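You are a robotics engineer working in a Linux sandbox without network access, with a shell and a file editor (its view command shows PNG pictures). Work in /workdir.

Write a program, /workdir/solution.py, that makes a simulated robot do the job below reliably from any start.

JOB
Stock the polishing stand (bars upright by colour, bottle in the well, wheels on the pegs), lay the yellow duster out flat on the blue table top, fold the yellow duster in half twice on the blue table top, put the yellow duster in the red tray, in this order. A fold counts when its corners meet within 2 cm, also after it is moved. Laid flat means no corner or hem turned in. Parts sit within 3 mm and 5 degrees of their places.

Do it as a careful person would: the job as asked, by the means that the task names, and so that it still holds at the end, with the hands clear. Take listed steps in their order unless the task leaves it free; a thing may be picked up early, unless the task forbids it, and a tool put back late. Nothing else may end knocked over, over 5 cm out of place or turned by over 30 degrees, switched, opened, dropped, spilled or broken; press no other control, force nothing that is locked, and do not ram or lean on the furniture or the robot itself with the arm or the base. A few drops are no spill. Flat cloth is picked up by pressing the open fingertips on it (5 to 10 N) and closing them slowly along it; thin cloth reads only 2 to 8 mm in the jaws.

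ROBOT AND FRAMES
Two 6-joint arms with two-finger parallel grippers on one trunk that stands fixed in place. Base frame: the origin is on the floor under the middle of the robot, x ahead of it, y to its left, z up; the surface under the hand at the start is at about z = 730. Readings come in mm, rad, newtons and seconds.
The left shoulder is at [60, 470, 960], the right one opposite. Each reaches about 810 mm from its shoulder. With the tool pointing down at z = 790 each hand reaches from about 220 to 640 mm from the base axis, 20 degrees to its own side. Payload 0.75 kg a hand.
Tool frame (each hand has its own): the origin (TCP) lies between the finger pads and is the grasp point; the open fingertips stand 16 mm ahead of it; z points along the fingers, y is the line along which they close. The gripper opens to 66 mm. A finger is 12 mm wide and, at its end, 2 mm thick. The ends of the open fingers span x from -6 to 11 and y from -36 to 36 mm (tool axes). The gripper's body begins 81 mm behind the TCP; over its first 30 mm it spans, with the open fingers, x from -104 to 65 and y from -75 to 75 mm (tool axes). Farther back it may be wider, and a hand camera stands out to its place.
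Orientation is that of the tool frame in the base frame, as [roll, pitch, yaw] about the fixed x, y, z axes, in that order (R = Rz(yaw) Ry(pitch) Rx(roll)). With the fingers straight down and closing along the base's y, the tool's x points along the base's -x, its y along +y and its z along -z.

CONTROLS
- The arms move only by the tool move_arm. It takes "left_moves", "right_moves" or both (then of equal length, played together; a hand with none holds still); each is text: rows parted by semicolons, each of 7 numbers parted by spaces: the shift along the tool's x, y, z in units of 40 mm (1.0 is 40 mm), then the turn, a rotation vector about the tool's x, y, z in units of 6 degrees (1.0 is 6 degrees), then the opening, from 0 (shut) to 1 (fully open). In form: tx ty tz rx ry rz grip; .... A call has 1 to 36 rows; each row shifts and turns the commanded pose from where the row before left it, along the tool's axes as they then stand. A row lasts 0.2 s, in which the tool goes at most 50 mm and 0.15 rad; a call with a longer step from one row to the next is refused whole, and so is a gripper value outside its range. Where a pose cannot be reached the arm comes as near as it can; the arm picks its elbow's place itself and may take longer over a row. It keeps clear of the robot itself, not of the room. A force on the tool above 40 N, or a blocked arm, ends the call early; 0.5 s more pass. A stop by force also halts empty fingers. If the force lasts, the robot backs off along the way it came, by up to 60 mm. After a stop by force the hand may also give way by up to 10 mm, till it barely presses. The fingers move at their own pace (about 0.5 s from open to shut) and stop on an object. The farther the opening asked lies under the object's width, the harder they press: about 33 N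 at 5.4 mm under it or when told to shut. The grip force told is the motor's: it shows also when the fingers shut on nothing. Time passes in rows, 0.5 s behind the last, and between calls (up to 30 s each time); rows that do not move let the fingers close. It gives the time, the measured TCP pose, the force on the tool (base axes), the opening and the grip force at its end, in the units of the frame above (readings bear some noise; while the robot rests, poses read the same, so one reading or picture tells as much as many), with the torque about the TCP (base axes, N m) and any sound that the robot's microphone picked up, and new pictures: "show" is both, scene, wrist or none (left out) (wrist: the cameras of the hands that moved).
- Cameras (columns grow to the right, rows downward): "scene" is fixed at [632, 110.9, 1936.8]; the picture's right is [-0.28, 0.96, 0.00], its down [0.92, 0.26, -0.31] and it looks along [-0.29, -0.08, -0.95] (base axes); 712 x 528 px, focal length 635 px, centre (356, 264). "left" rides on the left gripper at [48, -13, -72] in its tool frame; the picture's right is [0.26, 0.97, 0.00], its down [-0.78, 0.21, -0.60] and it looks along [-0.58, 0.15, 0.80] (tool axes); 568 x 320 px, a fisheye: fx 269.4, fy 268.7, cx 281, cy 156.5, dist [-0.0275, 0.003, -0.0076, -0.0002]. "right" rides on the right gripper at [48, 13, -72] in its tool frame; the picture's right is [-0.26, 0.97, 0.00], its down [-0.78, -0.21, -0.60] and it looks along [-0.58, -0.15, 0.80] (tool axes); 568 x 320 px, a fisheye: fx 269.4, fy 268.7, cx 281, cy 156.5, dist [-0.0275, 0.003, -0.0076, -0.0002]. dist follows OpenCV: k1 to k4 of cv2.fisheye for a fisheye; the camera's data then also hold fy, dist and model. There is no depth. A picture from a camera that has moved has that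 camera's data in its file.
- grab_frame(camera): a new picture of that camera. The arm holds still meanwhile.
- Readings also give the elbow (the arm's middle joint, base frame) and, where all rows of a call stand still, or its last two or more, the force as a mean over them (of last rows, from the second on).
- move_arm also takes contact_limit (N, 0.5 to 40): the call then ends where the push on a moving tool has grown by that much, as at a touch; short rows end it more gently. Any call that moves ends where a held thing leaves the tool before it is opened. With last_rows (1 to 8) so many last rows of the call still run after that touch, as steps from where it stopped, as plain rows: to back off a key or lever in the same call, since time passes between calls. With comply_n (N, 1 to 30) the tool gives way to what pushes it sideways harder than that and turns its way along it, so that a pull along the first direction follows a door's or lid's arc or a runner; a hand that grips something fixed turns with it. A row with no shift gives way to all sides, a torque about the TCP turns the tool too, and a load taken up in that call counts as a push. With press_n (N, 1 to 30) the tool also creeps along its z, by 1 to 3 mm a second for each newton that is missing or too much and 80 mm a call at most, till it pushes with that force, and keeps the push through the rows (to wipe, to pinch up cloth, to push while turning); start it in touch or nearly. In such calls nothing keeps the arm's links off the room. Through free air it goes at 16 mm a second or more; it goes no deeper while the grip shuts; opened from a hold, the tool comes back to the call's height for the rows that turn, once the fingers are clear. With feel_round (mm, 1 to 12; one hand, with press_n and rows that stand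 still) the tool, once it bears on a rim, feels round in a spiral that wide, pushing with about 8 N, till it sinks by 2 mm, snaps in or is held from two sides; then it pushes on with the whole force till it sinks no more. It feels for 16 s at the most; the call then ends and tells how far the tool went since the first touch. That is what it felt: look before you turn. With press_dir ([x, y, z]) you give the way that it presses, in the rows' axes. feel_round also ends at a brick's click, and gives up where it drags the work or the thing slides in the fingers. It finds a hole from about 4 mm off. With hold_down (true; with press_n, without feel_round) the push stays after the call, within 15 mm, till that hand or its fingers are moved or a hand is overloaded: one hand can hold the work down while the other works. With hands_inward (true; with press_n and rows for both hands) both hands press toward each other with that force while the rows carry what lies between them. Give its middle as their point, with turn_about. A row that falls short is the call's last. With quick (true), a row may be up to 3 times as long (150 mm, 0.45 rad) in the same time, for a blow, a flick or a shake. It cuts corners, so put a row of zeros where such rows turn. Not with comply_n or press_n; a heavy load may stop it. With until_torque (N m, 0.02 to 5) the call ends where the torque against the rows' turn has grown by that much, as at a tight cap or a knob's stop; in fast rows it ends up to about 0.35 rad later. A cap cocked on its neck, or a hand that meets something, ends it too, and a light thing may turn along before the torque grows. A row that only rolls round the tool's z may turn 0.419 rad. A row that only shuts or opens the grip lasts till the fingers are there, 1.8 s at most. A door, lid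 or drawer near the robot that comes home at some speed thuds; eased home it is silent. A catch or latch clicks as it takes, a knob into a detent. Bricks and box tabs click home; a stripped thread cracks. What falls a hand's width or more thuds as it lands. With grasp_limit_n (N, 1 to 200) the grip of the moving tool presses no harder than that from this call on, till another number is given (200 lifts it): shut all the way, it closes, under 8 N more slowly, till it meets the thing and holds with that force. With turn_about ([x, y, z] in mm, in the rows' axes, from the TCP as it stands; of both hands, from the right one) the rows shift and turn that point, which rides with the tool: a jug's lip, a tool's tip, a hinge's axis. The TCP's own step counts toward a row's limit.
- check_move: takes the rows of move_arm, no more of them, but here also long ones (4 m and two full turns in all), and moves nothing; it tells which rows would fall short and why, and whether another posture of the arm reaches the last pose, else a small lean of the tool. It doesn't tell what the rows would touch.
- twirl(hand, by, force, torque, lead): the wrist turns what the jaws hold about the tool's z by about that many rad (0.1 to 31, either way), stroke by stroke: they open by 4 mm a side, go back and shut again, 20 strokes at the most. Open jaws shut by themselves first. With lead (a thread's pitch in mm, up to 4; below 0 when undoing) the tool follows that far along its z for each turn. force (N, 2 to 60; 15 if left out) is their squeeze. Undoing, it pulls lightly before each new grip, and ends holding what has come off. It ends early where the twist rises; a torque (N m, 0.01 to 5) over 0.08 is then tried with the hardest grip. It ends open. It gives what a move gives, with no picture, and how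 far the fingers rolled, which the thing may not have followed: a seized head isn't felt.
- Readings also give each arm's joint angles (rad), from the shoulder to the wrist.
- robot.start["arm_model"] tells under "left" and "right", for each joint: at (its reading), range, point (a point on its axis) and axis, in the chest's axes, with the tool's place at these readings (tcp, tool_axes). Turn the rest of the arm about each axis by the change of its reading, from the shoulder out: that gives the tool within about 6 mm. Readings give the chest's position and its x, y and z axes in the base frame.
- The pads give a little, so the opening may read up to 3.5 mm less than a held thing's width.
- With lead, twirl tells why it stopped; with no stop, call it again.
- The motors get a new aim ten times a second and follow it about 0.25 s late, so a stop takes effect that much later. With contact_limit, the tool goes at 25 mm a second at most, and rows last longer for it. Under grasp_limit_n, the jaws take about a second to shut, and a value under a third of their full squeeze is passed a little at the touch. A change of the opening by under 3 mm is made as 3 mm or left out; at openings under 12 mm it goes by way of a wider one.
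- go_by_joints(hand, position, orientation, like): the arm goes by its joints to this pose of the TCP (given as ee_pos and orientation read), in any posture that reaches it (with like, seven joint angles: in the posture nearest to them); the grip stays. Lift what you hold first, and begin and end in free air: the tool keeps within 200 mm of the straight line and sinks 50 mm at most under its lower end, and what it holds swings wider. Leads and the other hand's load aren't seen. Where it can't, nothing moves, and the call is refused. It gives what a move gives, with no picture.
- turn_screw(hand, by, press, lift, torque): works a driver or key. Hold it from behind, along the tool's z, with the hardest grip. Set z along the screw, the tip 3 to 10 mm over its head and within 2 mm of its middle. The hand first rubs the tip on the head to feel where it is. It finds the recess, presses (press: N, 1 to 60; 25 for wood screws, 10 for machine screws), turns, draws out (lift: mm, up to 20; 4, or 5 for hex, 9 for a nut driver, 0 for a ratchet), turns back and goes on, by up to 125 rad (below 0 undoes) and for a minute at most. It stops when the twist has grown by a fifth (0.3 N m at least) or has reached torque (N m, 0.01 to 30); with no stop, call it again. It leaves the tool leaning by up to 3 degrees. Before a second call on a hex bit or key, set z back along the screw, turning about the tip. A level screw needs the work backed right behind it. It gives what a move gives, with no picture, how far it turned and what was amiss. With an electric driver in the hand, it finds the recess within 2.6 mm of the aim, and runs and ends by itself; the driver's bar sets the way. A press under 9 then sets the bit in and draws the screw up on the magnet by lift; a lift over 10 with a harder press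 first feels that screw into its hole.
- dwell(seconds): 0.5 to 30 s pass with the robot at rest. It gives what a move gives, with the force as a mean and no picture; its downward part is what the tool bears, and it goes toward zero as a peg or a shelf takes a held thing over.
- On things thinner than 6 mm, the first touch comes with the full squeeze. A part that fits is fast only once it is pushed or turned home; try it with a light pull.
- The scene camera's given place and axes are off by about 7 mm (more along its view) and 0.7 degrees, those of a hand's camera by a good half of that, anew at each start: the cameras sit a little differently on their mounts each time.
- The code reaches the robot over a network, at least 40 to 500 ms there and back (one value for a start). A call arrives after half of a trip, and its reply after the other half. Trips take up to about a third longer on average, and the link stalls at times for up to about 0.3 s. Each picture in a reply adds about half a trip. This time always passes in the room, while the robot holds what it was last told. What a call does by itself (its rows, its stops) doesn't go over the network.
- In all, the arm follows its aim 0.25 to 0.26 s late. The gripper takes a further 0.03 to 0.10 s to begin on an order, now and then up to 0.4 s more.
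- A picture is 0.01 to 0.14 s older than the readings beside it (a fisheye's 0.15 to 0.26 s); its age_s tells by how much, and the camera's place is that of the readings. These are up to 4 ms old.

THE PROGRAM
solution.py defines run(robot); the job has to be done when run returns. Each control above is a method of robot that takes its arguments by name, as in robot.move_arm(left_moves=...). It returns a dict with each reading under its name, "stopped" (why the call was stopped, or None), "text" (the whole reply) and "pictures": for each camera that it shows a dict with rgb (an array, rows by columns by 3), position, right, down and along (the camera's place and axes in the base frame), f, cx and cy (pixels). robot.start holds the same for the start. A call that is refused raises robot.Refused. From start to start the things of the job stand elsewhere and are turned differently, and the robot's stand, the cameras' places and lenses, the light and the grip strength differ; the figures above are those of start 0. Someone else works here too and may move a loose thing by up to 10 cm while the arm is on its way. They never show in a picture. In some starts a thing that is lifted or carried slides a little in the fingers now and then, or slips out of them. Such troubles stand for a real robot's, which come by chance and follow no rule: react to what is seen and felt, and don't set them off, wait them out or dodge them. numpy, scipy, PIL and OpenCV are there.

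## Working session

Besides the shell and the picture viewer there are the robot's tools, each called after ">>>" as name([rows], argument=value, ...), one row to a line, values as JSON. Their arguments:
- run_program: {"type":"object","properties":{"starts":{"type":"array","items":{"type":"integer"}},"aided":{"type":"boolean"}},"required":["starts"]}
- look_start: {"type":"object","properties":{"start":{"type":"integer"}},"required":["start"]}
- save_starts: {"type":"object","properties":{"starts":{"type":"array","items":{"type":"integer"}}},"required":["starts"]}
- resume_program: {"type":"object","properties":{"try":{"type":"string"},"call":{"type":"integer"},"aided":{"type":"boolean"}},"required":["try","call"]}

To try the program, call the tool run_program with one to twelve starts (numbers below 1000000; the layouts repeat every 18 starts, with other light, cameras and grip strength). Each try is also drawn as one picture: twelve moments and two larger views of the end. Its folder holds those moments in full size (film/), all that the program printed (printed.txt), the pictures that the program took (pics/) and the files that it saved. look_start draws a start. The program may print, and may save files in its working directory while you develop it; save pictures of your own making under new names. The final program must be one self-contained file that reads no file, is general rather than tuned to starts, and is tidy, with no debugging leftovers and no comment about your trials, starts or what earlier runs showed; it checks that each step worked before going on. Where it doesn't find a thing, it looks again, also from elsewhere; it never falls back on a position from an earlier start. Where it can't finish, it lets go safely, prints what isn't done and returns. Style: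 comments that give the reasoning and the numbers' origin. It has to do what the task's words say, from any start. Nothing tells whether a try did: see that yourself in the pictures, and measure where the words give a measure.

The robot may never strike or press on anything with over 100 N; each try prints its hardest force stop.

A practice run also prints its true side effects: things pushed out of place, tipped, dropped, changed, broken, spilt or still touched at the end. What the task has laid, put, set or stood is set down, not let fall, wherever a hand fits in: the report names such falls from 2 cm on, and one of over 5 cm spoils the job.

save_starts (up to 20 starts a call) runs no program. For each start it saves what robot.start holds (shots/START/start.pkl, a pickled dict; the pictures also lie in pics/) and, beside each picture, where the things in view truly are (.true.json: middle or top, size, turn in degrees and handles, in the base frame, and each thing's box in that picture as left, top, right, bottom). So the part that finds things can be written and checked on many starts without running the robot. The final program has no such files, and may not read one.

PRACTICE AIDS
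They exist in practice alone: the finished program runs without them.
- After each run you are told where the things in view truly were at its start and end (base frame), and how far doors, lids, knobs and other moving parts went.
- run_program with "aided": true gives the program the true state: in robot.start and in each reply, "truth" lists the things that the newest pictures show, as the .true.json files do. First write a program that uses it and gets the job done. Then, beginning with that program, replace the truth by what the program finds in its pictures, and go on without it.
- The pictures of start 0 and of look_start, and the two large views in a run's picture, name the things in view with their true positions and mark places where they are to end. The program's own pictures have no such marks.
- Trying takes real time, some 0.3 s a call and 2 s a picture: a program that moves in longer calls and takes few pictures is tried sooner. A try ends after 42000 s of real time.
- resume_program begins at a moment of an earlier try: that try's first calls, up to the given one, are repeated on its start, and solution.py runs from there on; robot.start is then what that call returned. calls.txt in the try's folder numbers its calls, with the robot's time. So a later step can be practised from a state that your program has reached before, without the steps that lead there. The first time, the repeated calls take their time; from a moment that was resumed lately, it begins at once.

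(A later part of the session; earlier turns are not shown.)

```bash
cd /workdir && cat src/60_hands.py src/80_fold.py
```

```text
# ---------------------------------------------------------------- pinching and carrying cloth

PINCH = np.array([TIP_X, 0.0, TIP])     # where the fingertips meet, in the tool frame
SPAN = 36.0                             # the opening with which a pinch begins; from less the cloth slips out
PRESS = 6.0                             # N; with the joints' friction the fingertips then press about 9
TILTS = np.arange(-24, 79, 3) * DEG
# Corner points of what the hand has within the box of its body: bracket, rails, camera, wrist and fingers.
HAND_SHAPE = np.vstack([box_points(-104, 0, -42, 42, -111, -81), box_points(-28, 28, -75, 75, -111, -81),
                        box_points(30, 72, -34, 34, -110, -61), box_points(-45, 45, -45, 45, -260, -140),
                        box_points(-2, 9, -20, 20, TIP, TIP)])


class Lost(Exception):
    """A hand did not get the duster, or no longer has it."""


def tips_at(point, heading, lean=0.0, pitch=0.0, roll=0.0):
    """A hand with its fingertips at a point, and the ridge in its jaws along `heading`. The fingers swing from
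    straight down by `lean` along the ridge, which leaves the jaws level, and then by `pitch` to its left."""
    R = rot(pitch * rot_z(heading)[:, 0]) @ hand_turn(heading, lean) @ rot_z(-roll)
    return Pose(point - R @ PINCH, R)


def reaching(arm, point, heading, least=-np.inf, roll=0.0):
    """Such poses for each of the TILTS in the arm's plane, with no less lean than `least`."""
    off = bearing(arm, point) - heading
    leans = np.maximum(least, np.arcsin(np.sin(TILTS) * np.cos(off)))
    pitches = np.arctan(np.tan(TILTS) * np.sin(off))
    return [tips_at(point, heading, lean, pitch, roll) for lean, pitch in zip(leans, pitches)]


def least_lean(apart):
    """Hands that face each other have to lean apart by so much, or their brackets meet."""
    return min(36 * DEG, (255 - apart) * 0.22 * DEG)


def tips(arm):
    return arm.pose(PINCH)


def holding(arm):
    return 0.8 < arm.width < 16         # empty jaws read 0, a pinch of the duster 2 and more


def angle_of(way):
    return np.arctan2(way[1], way[0])


def left_of(way):
    return np.array([-way[1], way[0]])


def bearing(arm, point):
    """The heading from the shoulder to a point: leaning this way lengthens the reach most."""
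    return angle_of(point[:2] - arm.shoulder[:2])


def heading_of(pose):
    """The heading that a hand has when it is set upright by the shortest turn."""
    axis = np.cross(pose.R[:, 2], -UP)
    return angle_of(-rot(unit(axis) * np.arctan2(norm(axis), -pose.R[2, 2])) @ pose.R[:, 0])


def hands_gaps(lefts, rights):
    """The gap between the hands for each pair of these poses: the widest slab that fits between them."""
    yaw = angle_of(lefts[0](PINCH) - rights[0](PINCH))
    normals = np.array([(rot_z(yaw + turn * DEG) @ rot_y(tilt * DEG))[:, 0]
                        for turn in (-30, 0, 30) for tilt in range(-45, 46, 15)]).T
    left, right = (np.array([pose(HAND_SHAPE) for pose in poses]) @ normals for poses in (lefts, rights))
    return (left.min(1)[:, None] - right.max(1)).max(2)


def forearm_gap(arm, pose, other):
    """How near the other hand, at its pose, is to the axis of this arm's forearm."""
    return norm(np.linspace(*arm.joints_at(arm.solve(pose)), 12)[:, None] - other(HAND_BODY)).min()


def paced(stations, speed):
    """One row of numbers for each row of a move through these stations."""
    lengths = np.r_[0, np.cumsum(norm(np.diff(stations, axis=0)) + 1e-3)]
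    marks = lengths[-1] * np.r_[0, eased(lengths[-1] / speed)]
    return np.array([np.interp(marks, lengths, column) for column in np.transpose(stations)]).T


def laying(run, length):
    """(way gone, height) for laying down what hangs `length` below the fingertips, on a run of that length.

    The lower hem touches down at once and is swept along the table, so that it trails and can't turn
    under. Then the hands come down on the arc on which a chain that drags on the table is just taut.
    """
    return [(20, 0.85 * length), (run - 0.68 * length - 12, 0.78 * length), (run - 0.46 * length - 12, 0.66 * length),
            (run - 0.27 * length - 12, 0.47 * length), (run - 0.09 * length - 12, 0.22 * length + 6), (run, 24), (run, 8)]


def flinging(end, way, start, run, length):
    """The points, one for each row, at which the fingertips fling out what hangs `length` below them, and lay it down.

    Let straight down, its lower end would as likely turn under as not. So the hands go along `way` for half of its
    swing, from `start` to `run` beyond the `end`, and drop as it whips out ahead of them. Then they draw it back, slowly
    lest it slide on. The numbers are those that opened the worst curled ends in a model of a hanging chain.
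    """
    low = 0.54 * length
    swing = [(start, length + 40), (0.47 * start + 0.53 * run, length + 22), (run, length + 40), (run - 32, min(length, low + 122))]
    drag = paced([(run - 46, low), (0.56 * (run - 46), 0.8 * low), (0.24 * (run - 46), 0.45 * low), (8, 24), (0, 9)], 28)
    return [at(end + step * way, height) for step, height in [*swing, *drag]]


class Pincher(Stocker):
    rolls = None                        # by how much each hand, as it pinched, was turned from facing the other

    def carried(self, arm, options, quick_rows):
        """A path through one of each row's poses: it tilts the hand as little and as smoothly as the reach and
        the things around allow. The first row of `options` is where the hand stands."""
        offs = np.array([rotvec(arm.pose.R @ pose.R.T) for pose in options[0]])
        first = np.argmin(norm(offs))
        columns, body = self.obstacles(), hand_points(8)
        change, calm_rows = np.abs(TILTS - TILTS[:, None]), len(options) - 1 - quick_rows
        totals, rows, choices, joints = 9 * change[first], [], [], []
        for k, poses in enumerate(options[1:], 1):
            askew = rot(offs[first] * max(0.0, 1 - k / max(12, 0.6 * calm_rows)))     # what the hand is turned otherwise goes out on the way
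            rows.append([Pose(pose(PINCH) - askew @ pose.R @ PINCH, askew @ pose.R) for pose in poses])
            joints.append(np.array([arm.solve(pose) for pose in rows[-1]]))
            rooms = np.minimum(joints[-1] - arm.low, arm.high - joints[-1]).min(1)
            gaps = np.array([min(columns.clearance(pose(body)), pose(HAND_BODY)[:, 2].min() - TABLE_Z) for pose in rows[-1]])
            steps = change + 99 * (change > (7 if k <= calm_rows else 19) * DEG)
            if k > calm_rows:           # a joint turns 0.4 rad in a row; for more, the row lasts longer
                steps = steps + 20 * (np.abs(joints[-1][:, None] - joints[-2]).max(2) - 0.36).clip(0)
            choices.append((totals + steps).argmin(1))
            totals = (totals + steps).min(1) + 0.3 * np.abs(TILTS) + 100 * (0.05 - rooms).clip(0) + 0.3 * (15 - gaps).clip(0)
        path, k = [], totals.argmin()
        for poses, choice in zip(rows[::-1], choices[::-1]):
            path.insert(0, poses[k])
            k = choice[k]
        gap, room = min(columns.clearance(pose(body)) for pose in path), min(arm.room(pose) for pose in path)
        if gap < 8 or room < 0: note("CARRY TIGHT", arm.name, gap, room)
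        return path

    def carry(self, arm, points, heading=None, speed=22.0, fling=()):
        """Take the fingertips through the points, and then through those of a `fling`, one in each row.
        By the last of the former the hand is turned to `heading`, or else in line with the arm."""
        points = paced([tips(arm), *points], speed)
        near, far = bearing(arm, points[0]), bearing(arm, points[-1])
        headings = np.linspace(near + wrap(heading_of(arm.pose) - near),
                               far + (0.0 if heading is None else wrap(heading - far)), len(points))
        rows = [*zip(points, headings), *((point, headings[-1]) for point in fling)]
        self.bear({arm: self.carried(arm, [reaching(arm, *row) for row in rows], len(fling))}, len(fling))

    def carry_both(self, middles, apart, speed=22.0, toe=0.0, fling=()):
        """The same for the middle between both hands' fingertips. By the second point the hands are side by side
        and so far apart. With `toe` they turn the ends of what they hold away from the robot."""
        left, right = tips(self.left), tips(self.right)
        undone = np.maximum(0.0, 1 - np.arange(len(middles) + 1) / 2)
        yaws, spans = undone * wrap(angle_of(left - right) - np.pi / 2), apart + undone * (norm(left - right) - apart)
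        stations = [*paced(np.c_[[(left + right) / 2, *middles], 200 * yaws, spans], speed),     # a turn counts 200 mm a rad
                    *((*point, 0.0, apart) for point in fling)]
        paths = {arm: self.carried(arm, [
            reaching(arm, (x, y, z) + side * span / 2 * rot_z(turn / 200)[:, 1], turn / 200 - side * np.pi / 2,
                     least_lean(span), self.rolls[arm.name] - side * toe) for x, y, z, turn, span in stations], len(fling))
            for arm, side in zip(self.arms, (1, -1))}
        gap = min(hands_gaps([a], [b]).min() for a, b in zip(*paths.values()))
        if gap < 10: note("HANDS TIGHT", gap)
        self.bear(paths, len(fling))

    def bear(self, paths, quick_rows=0):
        """Play paths, their last rows in a quick call, and make sure that the hands still hold."""
        count = len(next(iter(paths.values()))) - quick_rows
        for part, options in [(slice(count), {})] + [(slice(count, None), {"quick": True})] * (quick_rows > 0):
            if options: cloth_truth(self, "sheet")
            if self.play({arm: path[part] for arm, path in paths.items()}, **options):
                raise Lost
            self.check_hold(*paths)

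    def check_hold(self, *arms):
        if not all(holding(arm) for arm in arms):
            raise Lost

    def pinch_options(self, arm, spot, along, turns, span):
        """(cost, pose) for the ways to pinch at a spot, with the ridge turned from the direction `along` by
        one of `turns`. Upright and unturned is best."""
        columns, points, ahead = self.obstacles(), hand_points(span), bearing(arm, spot)
        options = []
        for turn, flip in itertools.product(np.multiply(turns, DEG), (0, np.pi)):
            heading = angle_of(along) + turn + flip
            off = abs(wrap(heading - ahead))
            for lean in np.arange(-36, 37, 6) * DEG if off < 150 * DEG else ():
                pose = tips_at(at(spot, 0), heading, lean)
                if min(arm.room(pose), arm.room(hovering(pose, 75))) > 0.02:
                    gap = min(columns.clearance(pose(points)), columns.clearance(hovering(pose, 75)(points)))
                    if gap > 4:
                        options.append((1.5 * abs(lean) + lean ** 2 + abs(turn) + 0.25 * off - min(gap, 20) / 20, pose))
        return options

    def pinch_pose(self, arm, spot, along, turns=(0,), span=SPAN):
        """The best of those poses, or None."""
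        options = self.pinch_options(arm, spot, along, turns, span)
        return min(options, key=lambda option: option[0], default=(0, None))[1]

    def best_pair(self, lefts, rights):
        """Of both hands' options, the cheapest pair (cost, left pose, right pose) that leaves room between the
        hands, and with which the wrists can turn till the hands are side by side; or None."""
        if not lefts or not rights:
            return None
        turn = wrap(np.pi / 2 - angle_of(lefts[0][1](PINCH) - rights[0][1](PINCH)))
        costs = [np.array([cost + 99 * (abs(wrap(heading_of(pose) - bearing(arm, pose.p)) + turn) > 145 * DEG)
                           for cost, pose in options]) for arm, options in zip(self.arms, (lefts, rights))]
        lefts, rights = ([pose for _, pose in options] for options in (lefts, rights))
        totals = costs[0][:, None] + costs[1] + 99 * (hands_gaps(lefts, rights) < 15) + abs(turn) / 2
        for i, k in zip(*np.unravel_index(totals.argsort(axis=None), totals.shape)):
            if totals[i, k] > 50 or abs(turn) > 112 * DEG:
                return None
            # Closer than 65 mm the robot takes the arms to meet.
            if min(forearm_gap(self.left, lefts[i], rights[k]), forearm_gap(self.right, rights[k], lefts[i])) > 70:
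                return totals[i, k], lefts[i], rights[k]
        return None

    def pinch_both(self, left, right, span=SPAN):
        """Pinch at both poses, the nearer one first, since the other arm reaches over it. Returns their distance."""
        facing = angle_of(left(PINCH) - right(PINCH))
        self.rolls = {"left": heading_of(left) - facing - np.pi, "right": heading_of(right) - facing}
        for arm, pose in sorted(zip(self.arms, (left, right)), key=lambda pair: pair[1].p[0]):
            self.pinch(arm, pose, span)
        return norm(tips(self.left) - tips(self.right))

    def touch(self, arm, pose, span, force):
        """Come down on the table at a pose, the fingers `span` apart."""
        if pose is None:
            raise Lost
        self.fly(arm, hovering(pose, 75), opening=span)
        self.go(arm, hovering(pose, 18), speed=15)
        self.play({arm: [pose.raised(9)]})
        self.press(arm, force, 8)
        note("pressed", arm.name, tips(arm), arm.pose.p - pose.p, arm.force, "heading", heading_of(pose) / DEG, "lean", np.arccos(min(1, -pose.R[2, 2])) / DEG)

    def stroke(self, arm, path, widths, force):
        """Go through a path on the table while the fingertips keep pressing."""
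        self.play({arm: path}, {arm: widths}, pressing=True, press_n=force, press_dir=list(arm.aim_R.T @ -UP), grasp_limit_n=200)

    def pinch(self, arm, pose, span=SPAN, shift=(0.0, 0.0)):
        """Press the open fingertips on the table at a pose and close them, going by `shift` meanwhile."""
        self.touch(arm, pose, span, PRESS)
        widths = np.r_[np.linspace(span, 13, int(span / 6) - 1)[1:], 0, 0]       # the jaws take no small steps under 12 mm
        self.stroke(arm, [arm.pose.moved(np.r_[shift, 0] * (1 - width / span)) for width in widths], widths, PRESS)
        note("pinched", arm.name, arm.pose.p - pose.p, arm.force, arm.width)
        self.check_hold(arm)

    def let_go(self, *arms):
        self.hold_still({arm: 24.0 for arm in arms}, 2)
        self.play({arm: line(arm.pose, hovering(arm.pose, FLIGHT), 15) for arm in arms})
# ---------------------------------------------------------------- folding, and the tray

INSET = 24.0                            # the first fold's line is pinched this far in from the side hems
HALF_HANG = SIDE / 2 - 11               # of the halves below the pinch


class Folder(Spreader):
    """Folds by pinching the fold's own line: lifted there, the halves hang side by side and are laid down as one."""

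    def fold_across(self, cloth):
        """The first fold: both hands take the middles of the side hems, and the far half ends on top."""
        middle, ahead, _ = cloth.frame()
        across = left_of(ahead)
        middle, width = cloth.chord(middle, across)
        spots = {arm: cloth.chord(middle + side * (width / 2 - INSET) * across, ahead)[0] for arm, side in zip(self.arms, (1, -1))}
        note("spots", *spots.values())
        pair = self.best_pair(*(self.pinch_options(arm, spot, across, (0,), SPAN) for arm, spot in spots.items()))
        if not pair:
            raise Lost
        apart = self.pinch_both(*pair[1:])
        cloth_truth(self, "pinched!")
        end, run = self.bed - (SIDE / 2 - 45) * X, HALF_HANG + 70
        self.carry_both([at(middle, 150), at(end + (run - 10) * X, 160), at(end + run * X, HALF_HANG + 8)], apart, 15)
        cloth_truth(self, "hung!")
        self.carry_both([at(end + (run - step) * X, height) for step, height in laying(run, HALF_HANG)], apart, 17)
        cloth_truth(self, "laid")
        self.let_go(*self.arms)

    def fold_along(self, cloth):
        """The second fold: the left hand takes the strip's middle, and its right half ends on top."""
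        arm = self.left
        middle, ahead, _ = cloth.frame()
        across = left_of(ahead)
        spot = cloth.chord(middle + 20 * ahead, across, 35)[0] - 20 * ahead - 3 * across
        note("spot", spot)
        self.pinch(arm, self.pinch_pose(arm, spot, ahead))
        cloth_truth(self, "pinched!")
        end, run = np.array([spot[0] + 10, self.bed[1] + 110]), HALF_HANG + 70
        self.carry(arm, [at(spot, 150), at(end - (run - 10) * Y, 160), at(end - run * Y, HALF_HANG + 8)], 0.0, 15)
        cloth_truth(self, "hung!")
        self.carry(arm, [at(end - (run - step) * Y, height + 2) for step, height in laying(run, HALF_HANG)], 0.0, 17)
        cloth_truth(self, "laid")
        self.let_go(arm)

    def into_tray(self, cloth):
        """Take the packet by its folded edge and lay it in the tray.

        A pinch from above would get the top layer only. So one finger pins all the layers and stays,
        while the other comes from the bare table and turns the edge up against it.
        """
        arm, span, inset = self.left, 60.0, 32.0
        middle, ahead, _ = cloth.frame()
        across = left_of(ahead)
        middle, length = cloth.chord(middle, across, 30)
        pose = self.pinch_pose(arm, middle + (length / 2 - inset + span / 2) * across, ahead, span=span)
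        self.pinch(arm, pose, span, -0.45 * span * across)
        cloth_truth(self, "pinched!")
        way = self.tray.R[:2, 1]
        end = self.tray.p[:2] + 50 * way
        self.carry(arm, [at(tips(arm)[:2] - 20 * across, 100), at(tips(arm)[:2] - 40 * across, 180),
                         at(end - 150 * way, 180)], self.tray.yaw, 15)
        cloth_truth(self, "hung!")
        self.carry(arm, [at(end - step * way, height) for step, height in ((130, 157), (97, 107), (37, 67), (18, 30), (0, 14))],
                   self.tray.yaw, 15)
        self.let_go(arm)
```

```bash
cd /workdir && cat src/00_head.py src/10_arm.py src/55_cloth.py
```

```text
"""Stock the polishing stand, spread the duster, fold it twice and put it in the tray.

Lengths are mm, angles rad, poses in the base frame unless a name says otherwise.
"""
import itertools

import cv2
import numpy as np
from scipy.ndimage import gaussian_filter1d, map_coordinates
from scipy.optimize import least_squares
from scipy.spatial.transform import Rotation

TABLE_Z = 730.0
TABLE_HALF = np.array([240.0, 500.0])
PLATFORM_X, PLATFORM_Z = 182.0, 836.0   # front edge and top of the slab that carries the arms
TIP = 16.0                              # the fingertips stand this far ahead of the TCP
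FULL_OPEN = 66.0
UP = np.array([0.0, 0.0, 1.0])
DOWN = np.diag([-1.0, 1.0, -1.0])       # fingers down, closing along y, hand camera on the robot's side
DEG = np.pi / 180


class Failed(Exception):
    """A step could not be done."""


def rot_z(angle):
    c, s = np.cos(angle), np.sin(angle)
    return np.array([[c, -s, 0.0], [s, c, 0.0], [0.0, 0.0, 1.0]])


def rot_y(angle):
    c, s = np.cos(angle), np.sin(angle)
    return np.array([[c, 0.0, s], [0.0, 1.0, 0.0], [-s, 0.0, c]])


def rot(vector):
    return cv2.Rodrigues(np.asarray(vector, float))[0]


def rotvec(matrix):
    return Rotation.from_matrix(matrix).as_rotvec()


def wrap(angle, period=2 * np.pi):
    return (angle + period / 2) % period - period / 2


def unit(vector):
    return vector / (np.linalg.norm(vector, axis=-1, keepdims=True) + 1e-12)


def norm(vector):
    return np.linalg.norm(vector, axis=-1)


def at(xy, height):
    """The point that lies `height` over the table at xy."""
    return np.array([xy[0], xy[1], TABLE_Z + height])


def hand_turn(yaw, lean=0.0):
    """Tool axes with the jaws level: `lean` swings the fingers from straight down toward heading `yaw`."""
    return rot_z(yaw) @ rot_y(-lean) @ DOWN


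class Pose:
    """A rigid placement; `a * b` chains two, `a(points)` carries points into the outer frame."""

    def __init__(self, p=(0.0, 0.0, 0.0), R=np.eye(3)):
        self.p, self.R = np.array(p, float), np.array(R, float)

    def __mul__(self, other):
        return Pose(self(other.p), self.R @ other.R)

    def __call__(self, points):
        return np.asarray(points, float) @ self.R.T + self.p

    def inv(self):
        return Pose(-self.R.T @ self.p, self.R.T)

    def moved(self, shift, turn=(0.0, 0.0, 0.0)):
        """Shifted, and turned about its own origin, along the outer axes."""
        return Pose(self.p + shift, rot(turn) @ self.R)

    def raised(self, height):
        return Pose(self.p + height * UP, self.R)

    def backed(self, distance):
        """Drawn back along its own z."""
        return Pose(self.p - distance * self.R[:, 2], self.R)

    def toward(self, other, part):
        return self.moved(part * (other.p - self.p), part * rotvec(other.R @ self.R.T))

    @property
    def yaw(self):
        return np.arctan2(self.R[1, 0], self.R[0, 0])


def on_table(x, y, yaw=0.0):
    return Pose((x, y, TABLE_Z), rot_z(yaw))
# ---------------------------------------------------------------- arms

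ROW_MM, ROW_RAD = 48.0, 0.145           # just under what a row may do


class Arm:
    """One arm. Its joint angles are taken in the right arm's sense and always with the elbow up."""

    def __init__(self, name, start):
        self.name = name
        model = start["arm_model"][name]
        points, chest = np.array(model["point"]), np.array([0.0, 0.0, start["chest position"][2]])
        upper = points[3] - points[1]
        self.shoulder = points[1] + chest
        self.upper, self.fore = norm(upper), norm(points[5] - points[3])
        self.hand = norm(np.array(model["tcp"]) - points[5])
        self.crook = np.arctan2(norm(upper[:2]), upper[2]) - model["at"][1]
        ranges = np.delete(np.array(model["range"]), 2, axis=0)
        # Stay off the joints' ends, off the stretched elbow and off the straight wrist.
        self.low = np.maximum(ranges[:, 0] + 0.08, [-9, -9, self.crook + 0.27, -2.0, 0.2, -9])
        self.high = np.minimum(ranges[:, 1] - 0.06, [9, 9, 2.75, 2.0, 9, 9])
        self.offset = np.zeros(6)       # true joint angles less their readings, found by calibration
        self.side = np.zeros(6)         # the way each joint last moved, -1 to 1
        self.slack = np.zeros(3)        # how far the aim lies inside what the hand presses on
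        self.aim_R = DOWN.copy()        # rows are given in the commanded axes; they start straight down
        self.opening = FULL_OPEN
        self.read(start)

    def read(self, reply):
        turn = Rotation.from_euler("xyz", reply[self.name + "_orientation"]).as_matrix()
        self.read_pose = Pose(reply[self.name + "_ee_pos"], turn)
        self.read_q = self.solve(self.read_pose)
        self.width = reply[self.name + "_width"]
        self.force = np.array(reply[self.name + "_contact_force"])

    @property
    def q(self):
        return self.read_q + self.offset

    @property
    def pose(self):
        return self.forward(self.q)

    def joints_at(self, q):
        """Elbow and wrist."""
        heading = rot_z(q[0])
        elbow = self.shoulder + heading @ rot_y(q[1] + self.crook)[:, 2] * self.upper
        return elbow, elbow + heading @ rot_y(q[1] + q[2])[:, 2] * self.fore

    def forward(self, q):
        R = rot_z(q[0]) @ rot_y(q[1] + q[2]) @ rot_z(q[3]) @ rot_y(q[4]) @ rot_z(q[5])
        return Pose(self.joints_at(q)[1] + self.hand * R[:, 2], R)

    def solve(self, pose):
        """Joint angles for a tool pose; beyond its reach the arm comes out stretched."""
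        w = pose.p - self.hand * pose.R[:, 2] - self.shoulder
        cos_bend = (w @ w - self.upper ** 2 - self.fore ** 2) / (2 * self.upper * self.fore)
        bend = np.arccos(np.clip(cos_bend, -1, 1))
        slope = np.arctan2(np.hypot(w[0], w[1]), w[2])
        slope -= np.arctan2(self.fore * np.sin(bend), self.upper + self.fore * np.cos(bend))
        heading = np.arctan2(w[1], w[0])
        M = (rot_z(heading) @ rot_y(slope + bend)).T @ pose.R
        return np.array([heading, slope - self.crook, bend + self.crook, np.arctan2(M[1, 2], M[0, 2]),
                         np.arccos(np.clip(M[2, 2], -1, 1)), np.arctan2(M[2, 1], -M[2, 0])])

    def room(self, pose):
        """How far the joint nearest to its limit stays off it; below zero the pose is out of reach."""
        q = self.solve(pose)
        return min((q - self.low).min(), (self.high - q).min())

    def play(self, q):
        """How far friction leaves each joint behind its aim: half the gap between the step responses
        in the two directions. It grows with the load, so at the shoulder with the wrist's reach."""
        reach = norm((self.joints_at(q)[1] - self.shoulder)[:2])
        return np.array([2.2, 2.5 + 0.028 * reach, 4.0, 2.0, 2.0, 1.0]) * 1e-3

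    def aims(self, path):
        """Poses to command so that the true hand runs through `path`, friction allowed for."""
        last, side = self.q, self.side.copy()
        poses, sides = [self.forward(self.read_q + self.play(last) * side).moved(self.slack)], [side]
        for pose in path:
            q = np.clip(self.solve(pose), self.low - 0.05, self.high + 0.05)
            side = np.clip(side + (q - last) / 1e-3, -1, 1)     # a step of 2 mrad counts as a reversal
            poses.append(self.forward(q - self.offset + self.play(q) * side))
            sides.append(side)
            last = q
        return poses, sides

    def swing(self, goal, here=None, speed=34.0):
        """A path through free air: the TCP on a straight line, the wrist unwinding as its joints must."""
        here = here or self.pose
        q0, q1 = self.solve(here), self.solve(goal)

        def along(part):
            by_joints = self.forward(q0 + part * (q1 - q0))
            return Pose(here.p + part * (goal.p - here.p), by_joints.R)

        steps = [along(part) for part in np.linspace(0, 1, 9)]
        if min(self.room(pose) for pose in steps[1:-1]) < min(0.0, self.room(here)):
            def along(part):
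                return self.forward(q0 + part * (q1 - q0))
            steps = [along(part) for part in np.linspace(0, 1, 9)]
        return [along(part) for part in eased(rows_needed(steps, speed))]


def rows_needed(poses, speed):
    pairs = list(zip(poses, poses[1:]))
    return max(sum(norm(b.p - a.p) for a, b in pairs) / speed,
               sum(norm(rotvec(b.R @ a.R.T)) for a, b in pairs) / 0.11)


def eased(rows):
    """Fractions of a way that takes `rows` rows at full speed, with a soft start and stop."""
    count = int(np.ceil(rows + (1.5 if rows > 1 else 0.5)))
    index = np.arange(count) + 0.5
    pace = np.minimum(1.0, np.minimum(index, count - index) / 1.5)
    return np.cumsum(pace) / pace.sum()


def line(start, goal, speed=30.0):
    """A straight path, `speed` mm a row at the most."""
    return [start.toward(goal, part) for part in eased(rows_needed([start, goal], speed))]


def through(poses, speed=30.0):
    return [pose for a, b in zip(poses, poses[1:]) for pose in line(a, b, speed)]


class Mover:
    """Plays paths of true tool poses on the robot."""

    def __init__(self, robot):
        self.robot = robot
        self.left, self.right = Arm("left", robot.start), Arm("right", robot.start)
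        self.arms = (self.left, self.right)

    def other(self, arm):
        return self.left if arm is self.right else self.right

    def play(self, paths, openings=None, pressing=False, **options):
        """Run {arm: poses}. `openings` gives an arm one width, or one for each pose.

        With `pressing` the path ends against something. Returns why the robot stopped, or None.
        """
        count = max(len(path) for path in paths.values())
        tracks = {}
        for arm, path in paths.items():
            widths = list(np.atleast_1d((openings or {}).get(arm, arm.opening)))
            widths += widths[-1:] * (count - len(widths))
            tracks[arm] = (*arm.aims(list(path) + [path[-1]] * (count - len(path))), widths)
        rows = {arm: [] for arm in paths}
        for i in range(count):
            pieces = max(max(norm(aims[i + 1].p - aims[i].p) / ROW_MM,
                             norm(rotvec(aims[i + 1].R @ aims[i].R.T)) / ROW_RAD)
                         for aims, _, _ in tracks.values())
            pieces = int(pieces / (3 if options.get("quick") else 1)) + 1
            for arm, (aims, sides, widths) in tracks.items():
                step = ((aims[i + 1].p - aims[i].p) / pieces, rotvec(aims[i + 1].R @ aims[i].R.T) / pieces)
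                rows[arm] += [(*step, widths[i], sides[i + 1])] * pieces
        stopped = None
        for first in range(0, len(next(iter(rows.values()))), 36):
            stopped = self.send({arm: rows[arm][first:first + 36] for arm in paths}, options)
            if stopped:
                break
        for arm, path in paths.items():
            short = path[-1].p[2] - arm.pose.p[2]
            arm.slack = min(0.0, short) * UP if pressing and not stopped else np.zeros(3)
        return stopped

    def send(self, rows, options):
        texts, turns = {}, {}
        for arm, steps in rows.items():
            R, lines, turns[arm] = arm.aim_R, [], []
            for shift, turn, width, _ in steps:
                numbers = [*(R.T @ shift / 40), *(R.T @ turn / (6 * DEG)), np.clip(width / FULL_OPEN, 0, 1)]
                lines.append(" ".join("%.5f" % number for number in numbers))
                R = rot(turn) @ R
                turns[arm].append(R)
            texts[arm.name + "_moves"] = ";".join(lines)
        reply = self.robot.move_arm(**texts, **options)
        for arm in self.arms:
            arm.read(reply)
        for arm, steps in rows.items():
            done = -1
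            if reply["stopped"]:
                words = reply["stopped"].replace(":", " ").replace(",", " ").split()
                numbers = [int(b) for a, b in zip(words, words[1:]) if a == "row" and b.isdigit()]
                done = min(numbers[0], len(steps)) - 1 if numbers else -1
            arm.aim_R, arm.opening, arm.side = turns[arm][done], steps[done][2], steps[done][3]
            if norm(rotvec(arm.aim_R @ arm.read_pose.R.T)) > 5 * DEG:
                arm.aim_R = arm.read_pose.R     # the robot has taken its aim back to where it stands
        return reply["stopped"]

    def go(self, arm, *goals, speed=30.0, opening=None, **options):
        """Straight lines through the goals."""
        openings = None if opening is None else {arm: opening}
        return self.play({arm: through([arm.pose, *goals], speed)}, openings, **options)

    def hold_still(self, openings, rows=1, **options):
        """Rows without motion, in which the fingers go to {arm: width, or one width for each row}."""
        steps = {arm: [(np.zeros(3), np.zeros(3), width, arm.side) for width in np.resize(widths, rows)]
                 for arm, widths in openings.items()}
        return self.send(steps, options)

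    def press(self, arm, force, way):
        """Creep straight down, by about `way` mm, till the hand pushes with `force`."""
        rows = min(36, int(max(0.0, way) / 3.2) + 4)        # through the air it creeps 16 mm a second
        self.play({arm: [arm.pose.raised(-1.5)] * rows}, pressing=True,
                  press_n=force, press_dir=list(arm.aim_R.T @ -UP))

    def settle(self, goals, within=1.2, tries=3):
        """Correct what friction has left between the hands and their goals."""
        for _ in range(tries):
            off = {arm: [goal] for arm, goal in goals.items()
                   if norm((arm.pose.p - goal.p) * [1, 1, 0.5]) > within}
            if not off:
                return
            self.play(off)
# ---------------------------------------------------------------- seeing the duster

SIDE = 292.0                            # of the square duster, measured in pictures of it lying flat
STEP = 2.0
BLUNT = 12.0                            # a corner that stays so far inside the square is turned in
SHORTEST_HEM = 85.0                     # on less there is no room for both hands


def cross(a, b):
    return a[..., 0] * b[..., 1] - a[..., 1] * b[..., 0]


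def meeting(first, second):
    """Where two lines, a point and a direction each, cross."""
    (a, u), (b, v) = first, second
    return a + u * cross(b - a, v) / (cross(u, v) + 1e-9)


class Corner:
    """A point of the outline with the directions of the two borders that leave it."""

    def __init__(self, point, legs, bow, view):
        self.point, self.legs = point, legs
        self.inward = unit(legs[0] + legs[1])
        self.angle = np.arccos(np.clip(legs[0] @ legs[1], -1, 1))
        # How unlike the duster's own corner it is, whose hems run straight and at a right angle: 1 to 2 for those.
        self.doubt = abs(self.angle - np.pi / 2) / (10 * DEG) + bow / 2
        # Folds make corners too, but mostly blunt ones, and their bulges are unevenly lit.
        grid = np.array([(a, b, 1) for a in range(5, 50, 3) for b in range(5, 50, 3) if a + b < 62], float)
        shade = np.log(view.colours(view.project(grid @ [[*legs[0], 0], [*legs[1], 0], at(point, 2)]), 0.5)[:, :2].mean(1) + 4)
        uneven = np.std(shade - grid @ np.linalg.lstsq(grid, shade, rcond=None)[0])
        self.chance = 1 / (1 + np.exp(max(0.0, self.angle - np.pi / 2) / (10 * DEG)) * (uneven / 0.06) ** 1.6)

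    @property
    def clean(self):
        return self.doubt < 3.3

    def inside(self, depth):
        return self.point + depth * self.inward


class Hem:
    """A straight stretch of the outline from a corner on; a whole one ends at the next corner."""

    def __init__(self, start, end, side, corners):
        self.start, self.end, self.whole = start, end, len(corners) == 2
        self.chance, self.doubt = max(corner.chance for corner in corners), max(corner.doubt for corner in corners)
        self.way, self.length = unit(end - start), norm(end - start)
        self.inward = side * left_of(self.way)


class Cloth:
    """The duster's outline on the table, counterclockwise, with a point every STEP mm."""

    def __init__(self, view, blob, height):
        self.view = view
        contours = cv2.findContours(blob.astype(np.uint8), cv2.RETR_EXTERNAL, cv2.CHAIN_APPROX_NONE)[0]
        pixels = gaussian_filter1d(max(contours, key=len)[:, 0].astype(float), 1.0, axis=0, mode="wrap")
        pixels = self.on_edge(pixels)
        points = view.lift(pixels, height)[:, :2]
        if cross(points, np.roll(points, -1, 0)).sum() < 0:
            points = points[::-1]
        along = np.r_[0, np.cumsum(norm(points - np.roll(points, -1, 0)))]
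        self.outline = np.array([np.interp(np.arange(0, along[-1], STEP), along[:-1], axis) for axis in points.T]).T
        self.area = cross(points, np.roll(points, -1, 0)).sum() / 2
        self.middle = view.lift(mask_pixels(blob).mean(0), height)[:2]
        pixels = view.project(np.c_[self.outline, np.full(len(self.outline), TABLE_Z + height)])
        columns, rows = np.rint(pixels).astype(int).T
        self.free = view.shows(pixels) & grown(view.clear, -3)[rows.clip(0, blob.shape[0] - 1),
                                                               columns.clip(0, blob.shape[1] - 1)]

    def on_edge(self, pixels):
        """Move border pixels to where the colour is half way from yellow to its surroundings."""
        along = unit(np.roll(pixels, -2, 0) - np.roll(pixels, 2, 0))
        normals, offsets = np.c_[-along[:, 1], along[:, 0]], np.arange(-3, 3.1, 0.5)
        yellow = self.view.colours(pixels[:, None] + offsets[:, None] * normals[:, None]) @ (1.0, 0.3, -1.0)
        change = np.diff(yellow, axis=1) ** 2
        shift = change @ (offsets[1:] - 0.25) / (change.sum(1) + 1e-6)
        return pixels + gaussian_filter1d(shift, 1.0, mode="wrap")[:, None] * normals

    def corners(self):
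        """The outline's convex bends, sharpest first."""
        points, span = self.outline, int(30 / STEP)
        back, ahead = unit(np.roll(points, span, 0) - points), unit(np.roll(points, -span, 0) - points)
        angles = np.arctan2(cross(ahead, back), np.sum(ahead * back, 1)) % (2 * np.pi)
        found = []
        for k in np.argsort(angles):
            around = np.arange(k - span, k + span + 1) % len(points)
            if angles[k] > 140 * DEG or angles[around].min() < angles[k] or not self.free[around[5:-5]].all():
                continue
            lines, bow = [], 0.0
            for side in (1, -1):
                leg = (k + side * np.arange(int(8 / STEP), int(60 / STEP))) % len(points)
                leg = points[leg[self.free[leg]]] if self.free[leg].sum() > 8 else points[leg]
                axes = np.linalg.svd(leg - leg.mean(0))[2]
                lines.append((leg.mean(0), axes[0] * np.sign(axes[0] @ (leg.mean(0) - points[k]))))
                bow = max(bow, np.abs((leg - leg.mean(0)) @ axes[1]).max())
            meet = meeting(*lines)
            blunt = norm(meet - points[k])
            found.append(Corner(meet if blunt < 8 else points[k], (lines[0][1], lines[1][1]), max(bow, blunt / 3), self.view))
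        return found

    def hems(self):
        """The straight stretches of the outline that begin at a corner, the most promising first."""
        corners, found = [corner for corner in self.corners() if corner.doubt < 4.5], []
        for corner, side in itertools.product(corners, (1, -1)):
            first = np.argmin(norm(self.outline - corner.point))
            indices = (first + side * np.arange(int((SIDE + 24) / STEP))) % len(self.outline)
            run = self.outline[indices] - corner.point
            for k in range(len(run) - 1, int(SHORTEST_HEM / STEP), -1):
                way, length = unit(run[k]), norm(run[k])
                if (np.abs(cross(run[:k], way)).max() < 4 + length / 30 and way @ corner.legs[side < 0] > np.cos(20 * DEG)
                        and length > SHORTEST_HEM and self.free[indices[:k]].mean() > 0.8):
                    partners = [other for other in corners if norm(other.point - corner.point - run[k]) < 28
                                and norm(other.point - corner.point) > SIDE - 30]
                    if not partners:
                        found.append(Hem(corner.point, corner.point + run[k], side, [corner]))
                    elif side > 0:
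                        found.append(Hem(corner.point, partners[0].point, side, [corner, partners[0]]))
                    break
        return sorted(found, key=lambda hem: -hem.length * hem.chance ** 0.5)

    def rectangle(self):
        """Corners of the rectangle along whose sides most of the outline runs, counterclockwise."""
        points = self.outline[self.free]
        (x, y), size, angle = cv2.minAreaRect(points.astype(np.float32))

        def misses(v):
            local = np.abs((points - v[:2]) @ rot_z(v[2])[:2, :2])
            return (local - v[3:]).max(1)

        v = least_squares(misses, [x, y, angle * DEG, size[0] / 2, size[1] / 2], loss="cauchy",
                          f_scale=2.0, x_scale=[1, 1, 0.01, 1, 1]).x
        return v[:2] + (v[3:] * [(1, 1), (-1, 1), (-1, -1), (1, -1)]) @ rot_z(v[2])[:2, :2].T

    def frame(self):
        """That rectangle's middle, the direction of its sides that point away from the robot, and its depth and width."""
        corners = self.rectangle()
        sides = np.roll(corners, -1, 0) - corners
        k = np.argmax(unit(sides)[:, 0])
        return corners.mean(0), unit(sides[k]), norm(sides[[k, k - 1]])

    def chord(self, point, way, half_width=12.0):
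        """The middle and the length of the cloth's extent along `way` through a point."""
        offsets = self.outline - point
        along = offsets[np.abs(cross(offsets, way)) < half_width] @ way
        if not along.min(initial=0) < 0 < along.max(initial=0):
            raise Lost
        back, front = np.median(along[along < 0]), np.median(along[along > 0])
        return point + (back + front) / 2 * way, front - back

    def nearest(self, point):
        return self.outline[np.argmin(norm(self.outline - point))]

    def square(self):
        """Whether the whole square shows, its corners perhaps turned in."""
        return self.area > 0.92 * SIDE ** 2 and np.abs(sides_of(self.rectangle()) - SIDE).max() < 14

    def quad(self):
        """Where the hems would meet if they ran straight on at each corner of that rectangle."""
        corners, meets = self.rectangle(), []
        for k, corner in enumerate(corners):
            lines = []
            for other in corners[[k - 1, k - 3]]:
                way, offsets = unit(other - corner), self.outline - corner
                along, aside = offsets @ way, cross(way, offsets)
                near = (np.abs(aside) < 25) & (along > 30) & (along < 150)
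                fit = least_squares(lambda v: v[0] + v[1] * along[near] / 100 - aside[near], [0, 0], loss="cauchy").x if near.any() else (0, 0)
                lines.append((corner + fit[0] * left_of(way), way + fit[1] / 100 * left_of(way)))
            meets.append(meeting(*lines))
        return np.array(meets)

    def shortfalls(self):
        """How far the outline stays from each of those points."""
        return np.array([norm(self.outline - corner).min() for corner in self.quad()])

    def flat(self):
        return self.area > 0.965 * SIDE ** 2 and self.square() and self.shortfalls().max() < BLUNT


def sides_of(corners):
    return norm(corners - np.roll(corners, -1, 0))


def cloth_in(view, height=2.0):
    """The duster as a picture shows it, taken to lie so high over the table; None if it doesn't show."""
    found = blobs(grown(grown(view.painted("yellow"), 2), -2), 300)
    return Cloth(view, found[0], height) if found else None
```

```bash
cd /workdir && cat dev/main_k1.py dev/exp.py dev/debug.py dev/main_f1.py dev/resume.txt; cat dev/queue.txt; cat dev/fl.sh; cat b.sh
```

```text
def fold2(w, cloth, span=56, inset=None, bias=0., lean=0., dx=0., L=HALF_HANG):
    arm = w.left; middle, ahead, size = cloth.frame(); across = left_of(ahead)
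    spot = cloth.chord(middle + 20 * ahead, across, 35)[0] - 20 * ahead + bias * across + dx * ahead
    if inset is not None: spot = spot - (size[0] / 2 - inset) * ahead
    note('spot', spot)
    w.pinch(arm, w.pinch_pose(arm, spot, ahead, span=span), span); cloth_truth(w, 'pinched!')
    end, run = np.array([spot[0] + 10, w.bed[1] + 110]), L + 70
    w.carry(arm, [at(spot, L + 15), at(end - (run - 10) * Y, L + 25), at(end - run * Y, L + 8)], 0.0, 15); cloth_truth(w, 'hung!')
    w.carry(arm, [at(end - (run - step) * Y, height + 2) for step, height in laying(run, L)], 0.0, 17); cloth_truth(w, 'laid')
    w.let_go(arm); w.release()
    cloth, c = report(w, 'fold2'); note('GAPS', gaps(c), cloth.frame()); return cloth
def run(robot):
    w = restore(Folder, robot, resumed(robot))
    try:
        job = queued(); cloth = w.duster(); cloth_truth(w, 'start')
        exec(job, globals(), dict(w=w, cloth=cloth))
    except Exception:
        note(traceback.format_exc())
def lay(w, arms, y, apart, x0, x1, L, headings=None, speed=18, z1=8):
    """hands hang at x0, sweep, end at x1"""
    d = np.sign(x1 - x0); run = abs(x1 - x0); sweep = run - L + 25
    st = [(8, L + 12), (sweep, L - 35), (sweep + 0.62 * (run - sweep), 0.5 * L), (run - 18, 25), (run, z1)]
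    w.carry({arm: [at((x0 + d * s, y + side * apart / 2), h) for s, h in st] for arm, side in arms}, speed=speed, headings=headings)
def iron(w, outs, span=36):
    for arm, out in outs.items():
        w.press(arm, 3, tips(arm)[2] - TABLE_Z - 3)
        here = arm.pose; widths = np.array([13., 20, 27, 34, 40])
        w.play({arm: [here.moved(np.r_[out * k / 2, 0]) for k in widths]}, {arm: widths}, pressing=True, press_n=3, press_dir=list(arm.aim_R.T @ -UP))
        w.go(arm, hovering(arm.pose, FLIGHT), speed=15)
def report(w, tag):
    cloth = w.duster(); c = cloth_truth(w, tag); r = cloth.rectangle()
    note('RECT', np.round(r).tolist(), sides_of(r), cloth.shortfalls(), cloth.area ** .5); checkpoint(w)
    return cloth, c
def near_pair(c):
    k = min(range(4), key=lambda k: c[k, 0] + c[k - 1, 0]); a, b = c[k, :2], c[k - 1, :2]
    a, b = (a, b) if a[1] > b[1] else (b, a); u = unit(a - b); n = np.array([u[1], -u[0]])
    return (a, unit(n - u)), (b, unit(n + u))
def gaps(c):
    return {(i, j): round(norm((c[i] - c[j])[:2])) for i in range(4) for j in range(i) if norm(c[i] - c[j]) < 90}
def quad(cloth):
    """near-right, near-left, far-left, far-right"""
    r = cloth.rectangle(); pts = [k.point for k in cloth.corners()]
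    out = []
    for p in r:
        q = min(pts, key=lambda q: norm(q - p)) if pts else p
        out.append(q if norm(q - p) < 15 else p)
    m = r.mean(0)
    return np.array(sorted(out, key=lambda p: np.arctan2(*(p - m)[::-1]) % (2 * np.pi)))[[2, 1, 0, 3]]
def peek(w, arm, spot, yaw, lean=0., lowest=90):
    pose = w.viewpoint(arm, at(spot, 0), yaw * DEG, lean * DEG, lowest)
    if pose: w.fly(arm, pose, opening=66); return w.look(arm)
def scan(w, arm, a, b, count, yaw=0., lean=-20., height=150.):
    views = []
    for k, p in enumerate(np.linspace(a, b, count)):
        pose = Pose(at(p, height), hand_turn(yaw * DEG, lean * DEG))
        if arm.room(pose) < 0.02: note('no room', p); continue
        w.fly(arm, pose, opening=66) if not views else w.go(arm, pose)
        views.append(w.look(arm))
    w.park(arm); return views
def queued():
    lines = open('/workdir/dev/queue.txt').read().strip().split('\n')
    open('/workdir/dev/queue.txt', 'w').write('\n'.join(lines[1:]) + '\n'); note('JOB', lines[0]); return lines[0]
import pickle, time, traceback
np.set_printoptions(suppress=True, precision=1, linewidth=220)
_OUT = open('out.txt', 'w')
_STATE = {'n': 0, 't': 0, 'log': [], 'w0': time.time()}
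def note(*words):
    print('[%d %.0fs %.0fw]' % (_STATE['n'], _STATE['t'], time.time() - _STATE['w0']), *[('%.2f' % w if isinstance(w, float) else w) for w in words], file=_OUT, flush=True)
class Spy:
    def __init__(s, robot): s.r = robot; s.start = robot.start; s.Refused = robot.Refused; s.truth = robot.start.get('truth')
    def __getattr__(s, name):
        def call(**k):
            r = getattr(s.r, name)(**k); _STATE['n'] += 1; _STATE['t'] = r.get('time', _STATE['t'])
            if r.get('truth'): s.truth = r['truth']
            s.last = r
            if r.get('stopped'): note('STOP', r['stopped'][:70])
            ex = [l for l in r['text'].split('\n') if not l.startswith(('time', 'left_', 'right_', 'chest', 'left joints', 'right joints', 'taken', 'stopped', 'stops so far'))]
            if ex: note('TEXT', ' / '.join(ex)[:200])
            return r
        return call
_look = World.look
def _spy_look(self, arm=None):
    v = _look(self, arm)
    d = dict(rgb=v.rgb.astype(np.uint8), lens=v.lens.__dict__, p=v.pose.p, R=v.pose.R, clear=np.packbits(v.clear), ref=v.reference, name=arm.name if arm else 'scene',
             truth=getattr(self.robot, 'truth', None), hands={a.name: (a.pose.p, a.pose.R, a.width) for a in self.arms}, given={k: self.given[k] + self.errors[k] for k in ('stand', 'table') if k in self.given})
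    pickle.dump(d, open('v%03d.pkl' % _STATE['n'], 'wb'))
    v.number = _STATE['n']
    return v
World.look = _spy_look
def save_world(w, f='world.pkl'):
    pickle.dump(dict(errors=w.errors, given={k: (v.p, v.R) if isinstance(v, Pose) else v for k, v in w.given.items()}, refs=w.references), open(f, 'wb'))
class _P(pickle.Pickler):
    def persistent_id(s, o):
        if isinstance(o, Pose): return ('Pose', o.p, o.R)
        if isinstance(o, Part): return ('Part', o.colour, o.pose.p, o.pose.R)
        if isinstance(o, Arm): return ('Arm', o.name)
        if isinstance(o, (View, Matches, Spy)): return ('none',)
        return None
def checkpoint(w, tag=''):
    note('CHECKPOINT', tag)
    d = {k: v for k, v in w.__dict__.items() if k not in ('robot', 'sightings', 'left', 'right', 'arms')}
    _P(open('ck%03d.pkl' % _STATE['n'], 'wb')).dump(dict(w=d, arms={a.name: a.__dict__ for a in w.arms}, n=_STATE['n'], truth=w.robot.truth))
def restore(cls, robot, path):
    w = cls.__new__(cls); w.robot = Spy(robot); w.left = Arm.__new__(Arm); w.right = Arm.__new__(Arm); w.arms = (w.left, w.right); w.sightings = []
    class U(pickle.Unpickler):
        def persistent_load(s, i): return Pose(i[1], i[2]) if i[0] == 'Pose' else getattr(w, i[1]) if i[0] == 'Arm' else Part(i[1], Pose(i[2], i[3])) if i[0] == 'Part' else None
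    d = U(open(path, 'rb')).load(); w.__dict__.update(d['w'])
    for k, v in d['arms'].items(): getattr(w, k).__dict__.update(v)
    _STATE['n'] = d['n']
    if not w.robot.truth: w.robot.truth = d['truth']
    return w
def resumed(robot):
    """The checkpoint, of those named in dev/resume.txt, that fits the state in which this run begins."""
    if robot.start['time'] < 0.5: return None
    class U(pickle.Unpickler):
        def persistent_load(s, i): return i
    def miss(path):
        d = U(open(path, 'rb')).load()
        return sum(norm(d['arms'][n]['read_pose'][1] - robot.start[n + '_ee_pos']) for n in ('left', 'right'))
    paths = ['/workdir/runs/' + l.strip() for l in open('/workdir/dev/resume.txt') if l.strip()]
    best = min(paths, key=miss); note('resumed', best, miss(best))
    return best
def true(w, name): return [t for t in (w.robot.truth or []) if t['name'] == name]
def cloth_truth(w, tag=''):
    if tag in ('tent', 'sheet', 'laid') or tag.endswith('!'): w.look()
    t = true(w, 'yellow duster')
    if not t: note(tag, 'no cloth truth'); return None
    c = np.array(t[0]['own_corners']); c[:, 2] -= 730
    note(tag, 'CLOTH', c.astype(int).tolist(), 'sides', np.round(norm(c - np.roll(c, -1, 0))).astype(int).tolist(), 'top', t[0]['top_z'] - 730, 'open', t[0].get('lies_open'))
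    return c
def run(robot):
    path = resumed(robot)
    w = restore(Folder, robot, path) if path else Folder(Spy(robot))
    try:
        if not path:
            w.calibrate(); w.stock(); note('STOCKED'); checkpoint(w)
        note('bed', w.bed)
        cloth = w.spread(13); note('FLAT')
        for step in (w.fold_across, w.fold_along, w.into_tray):
            step(cloth); w.release()
            cloth, c = report(w, step.__name__); note('GAPS', gaps(c), cloth.frame())
            if step != w.into_tray:
                m, ahead, size = cloth.frame()
                for sy in (1, -1): peek(w, w.left, m + size[0] / 2 * ahead + sy * size[1] / 2 * left_of(ahead), -30, 0)
                w.park()
    except Exception:
        note(traceback.format_exc())
013_start0/ck199.pkl
013_start1/ck179.pkl
013_start3/ck207.pkl
013_start7/ck196.pkl
016_start0/ck229.pkl
019_start4/ck218.pkl
020_start4/ck240.pkl
021_start4/ck274.pkl
021_start4/ck260.pkl
030_start0/ck269.pkl
039_start16/ck318.pkl
039_start16/ck276.pkl
039_start4/ck320.pkl
045_start0/ck280.pkl

#!/bin/sh
for r in "$@"; do for d in /workdir/runs/$r*; do echo == ${d##*/}; awk '/FLAT|JOB/{f=1} f' $d/out.txt | grep -v "CHECKPOINT\|RECT\|File\|\^\|~\|pressed\|spot" | sed -E 's/^\[([0-9]+) [^]]*\]/\1/; s/ +/ /g; s/, /,/g; s/CLOTH //; s/sides \[[^]]*\]//; s/\(array.*//; s/pinched (left|right) \[[^]]*\] \[[^]]*\]/\1 w/' | cut -c1-130; done; done
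#!/bin/sh
cat dev/exp.py dev/$1.py > /tmp/main.py && python3 build.py /tmp/main.py
```

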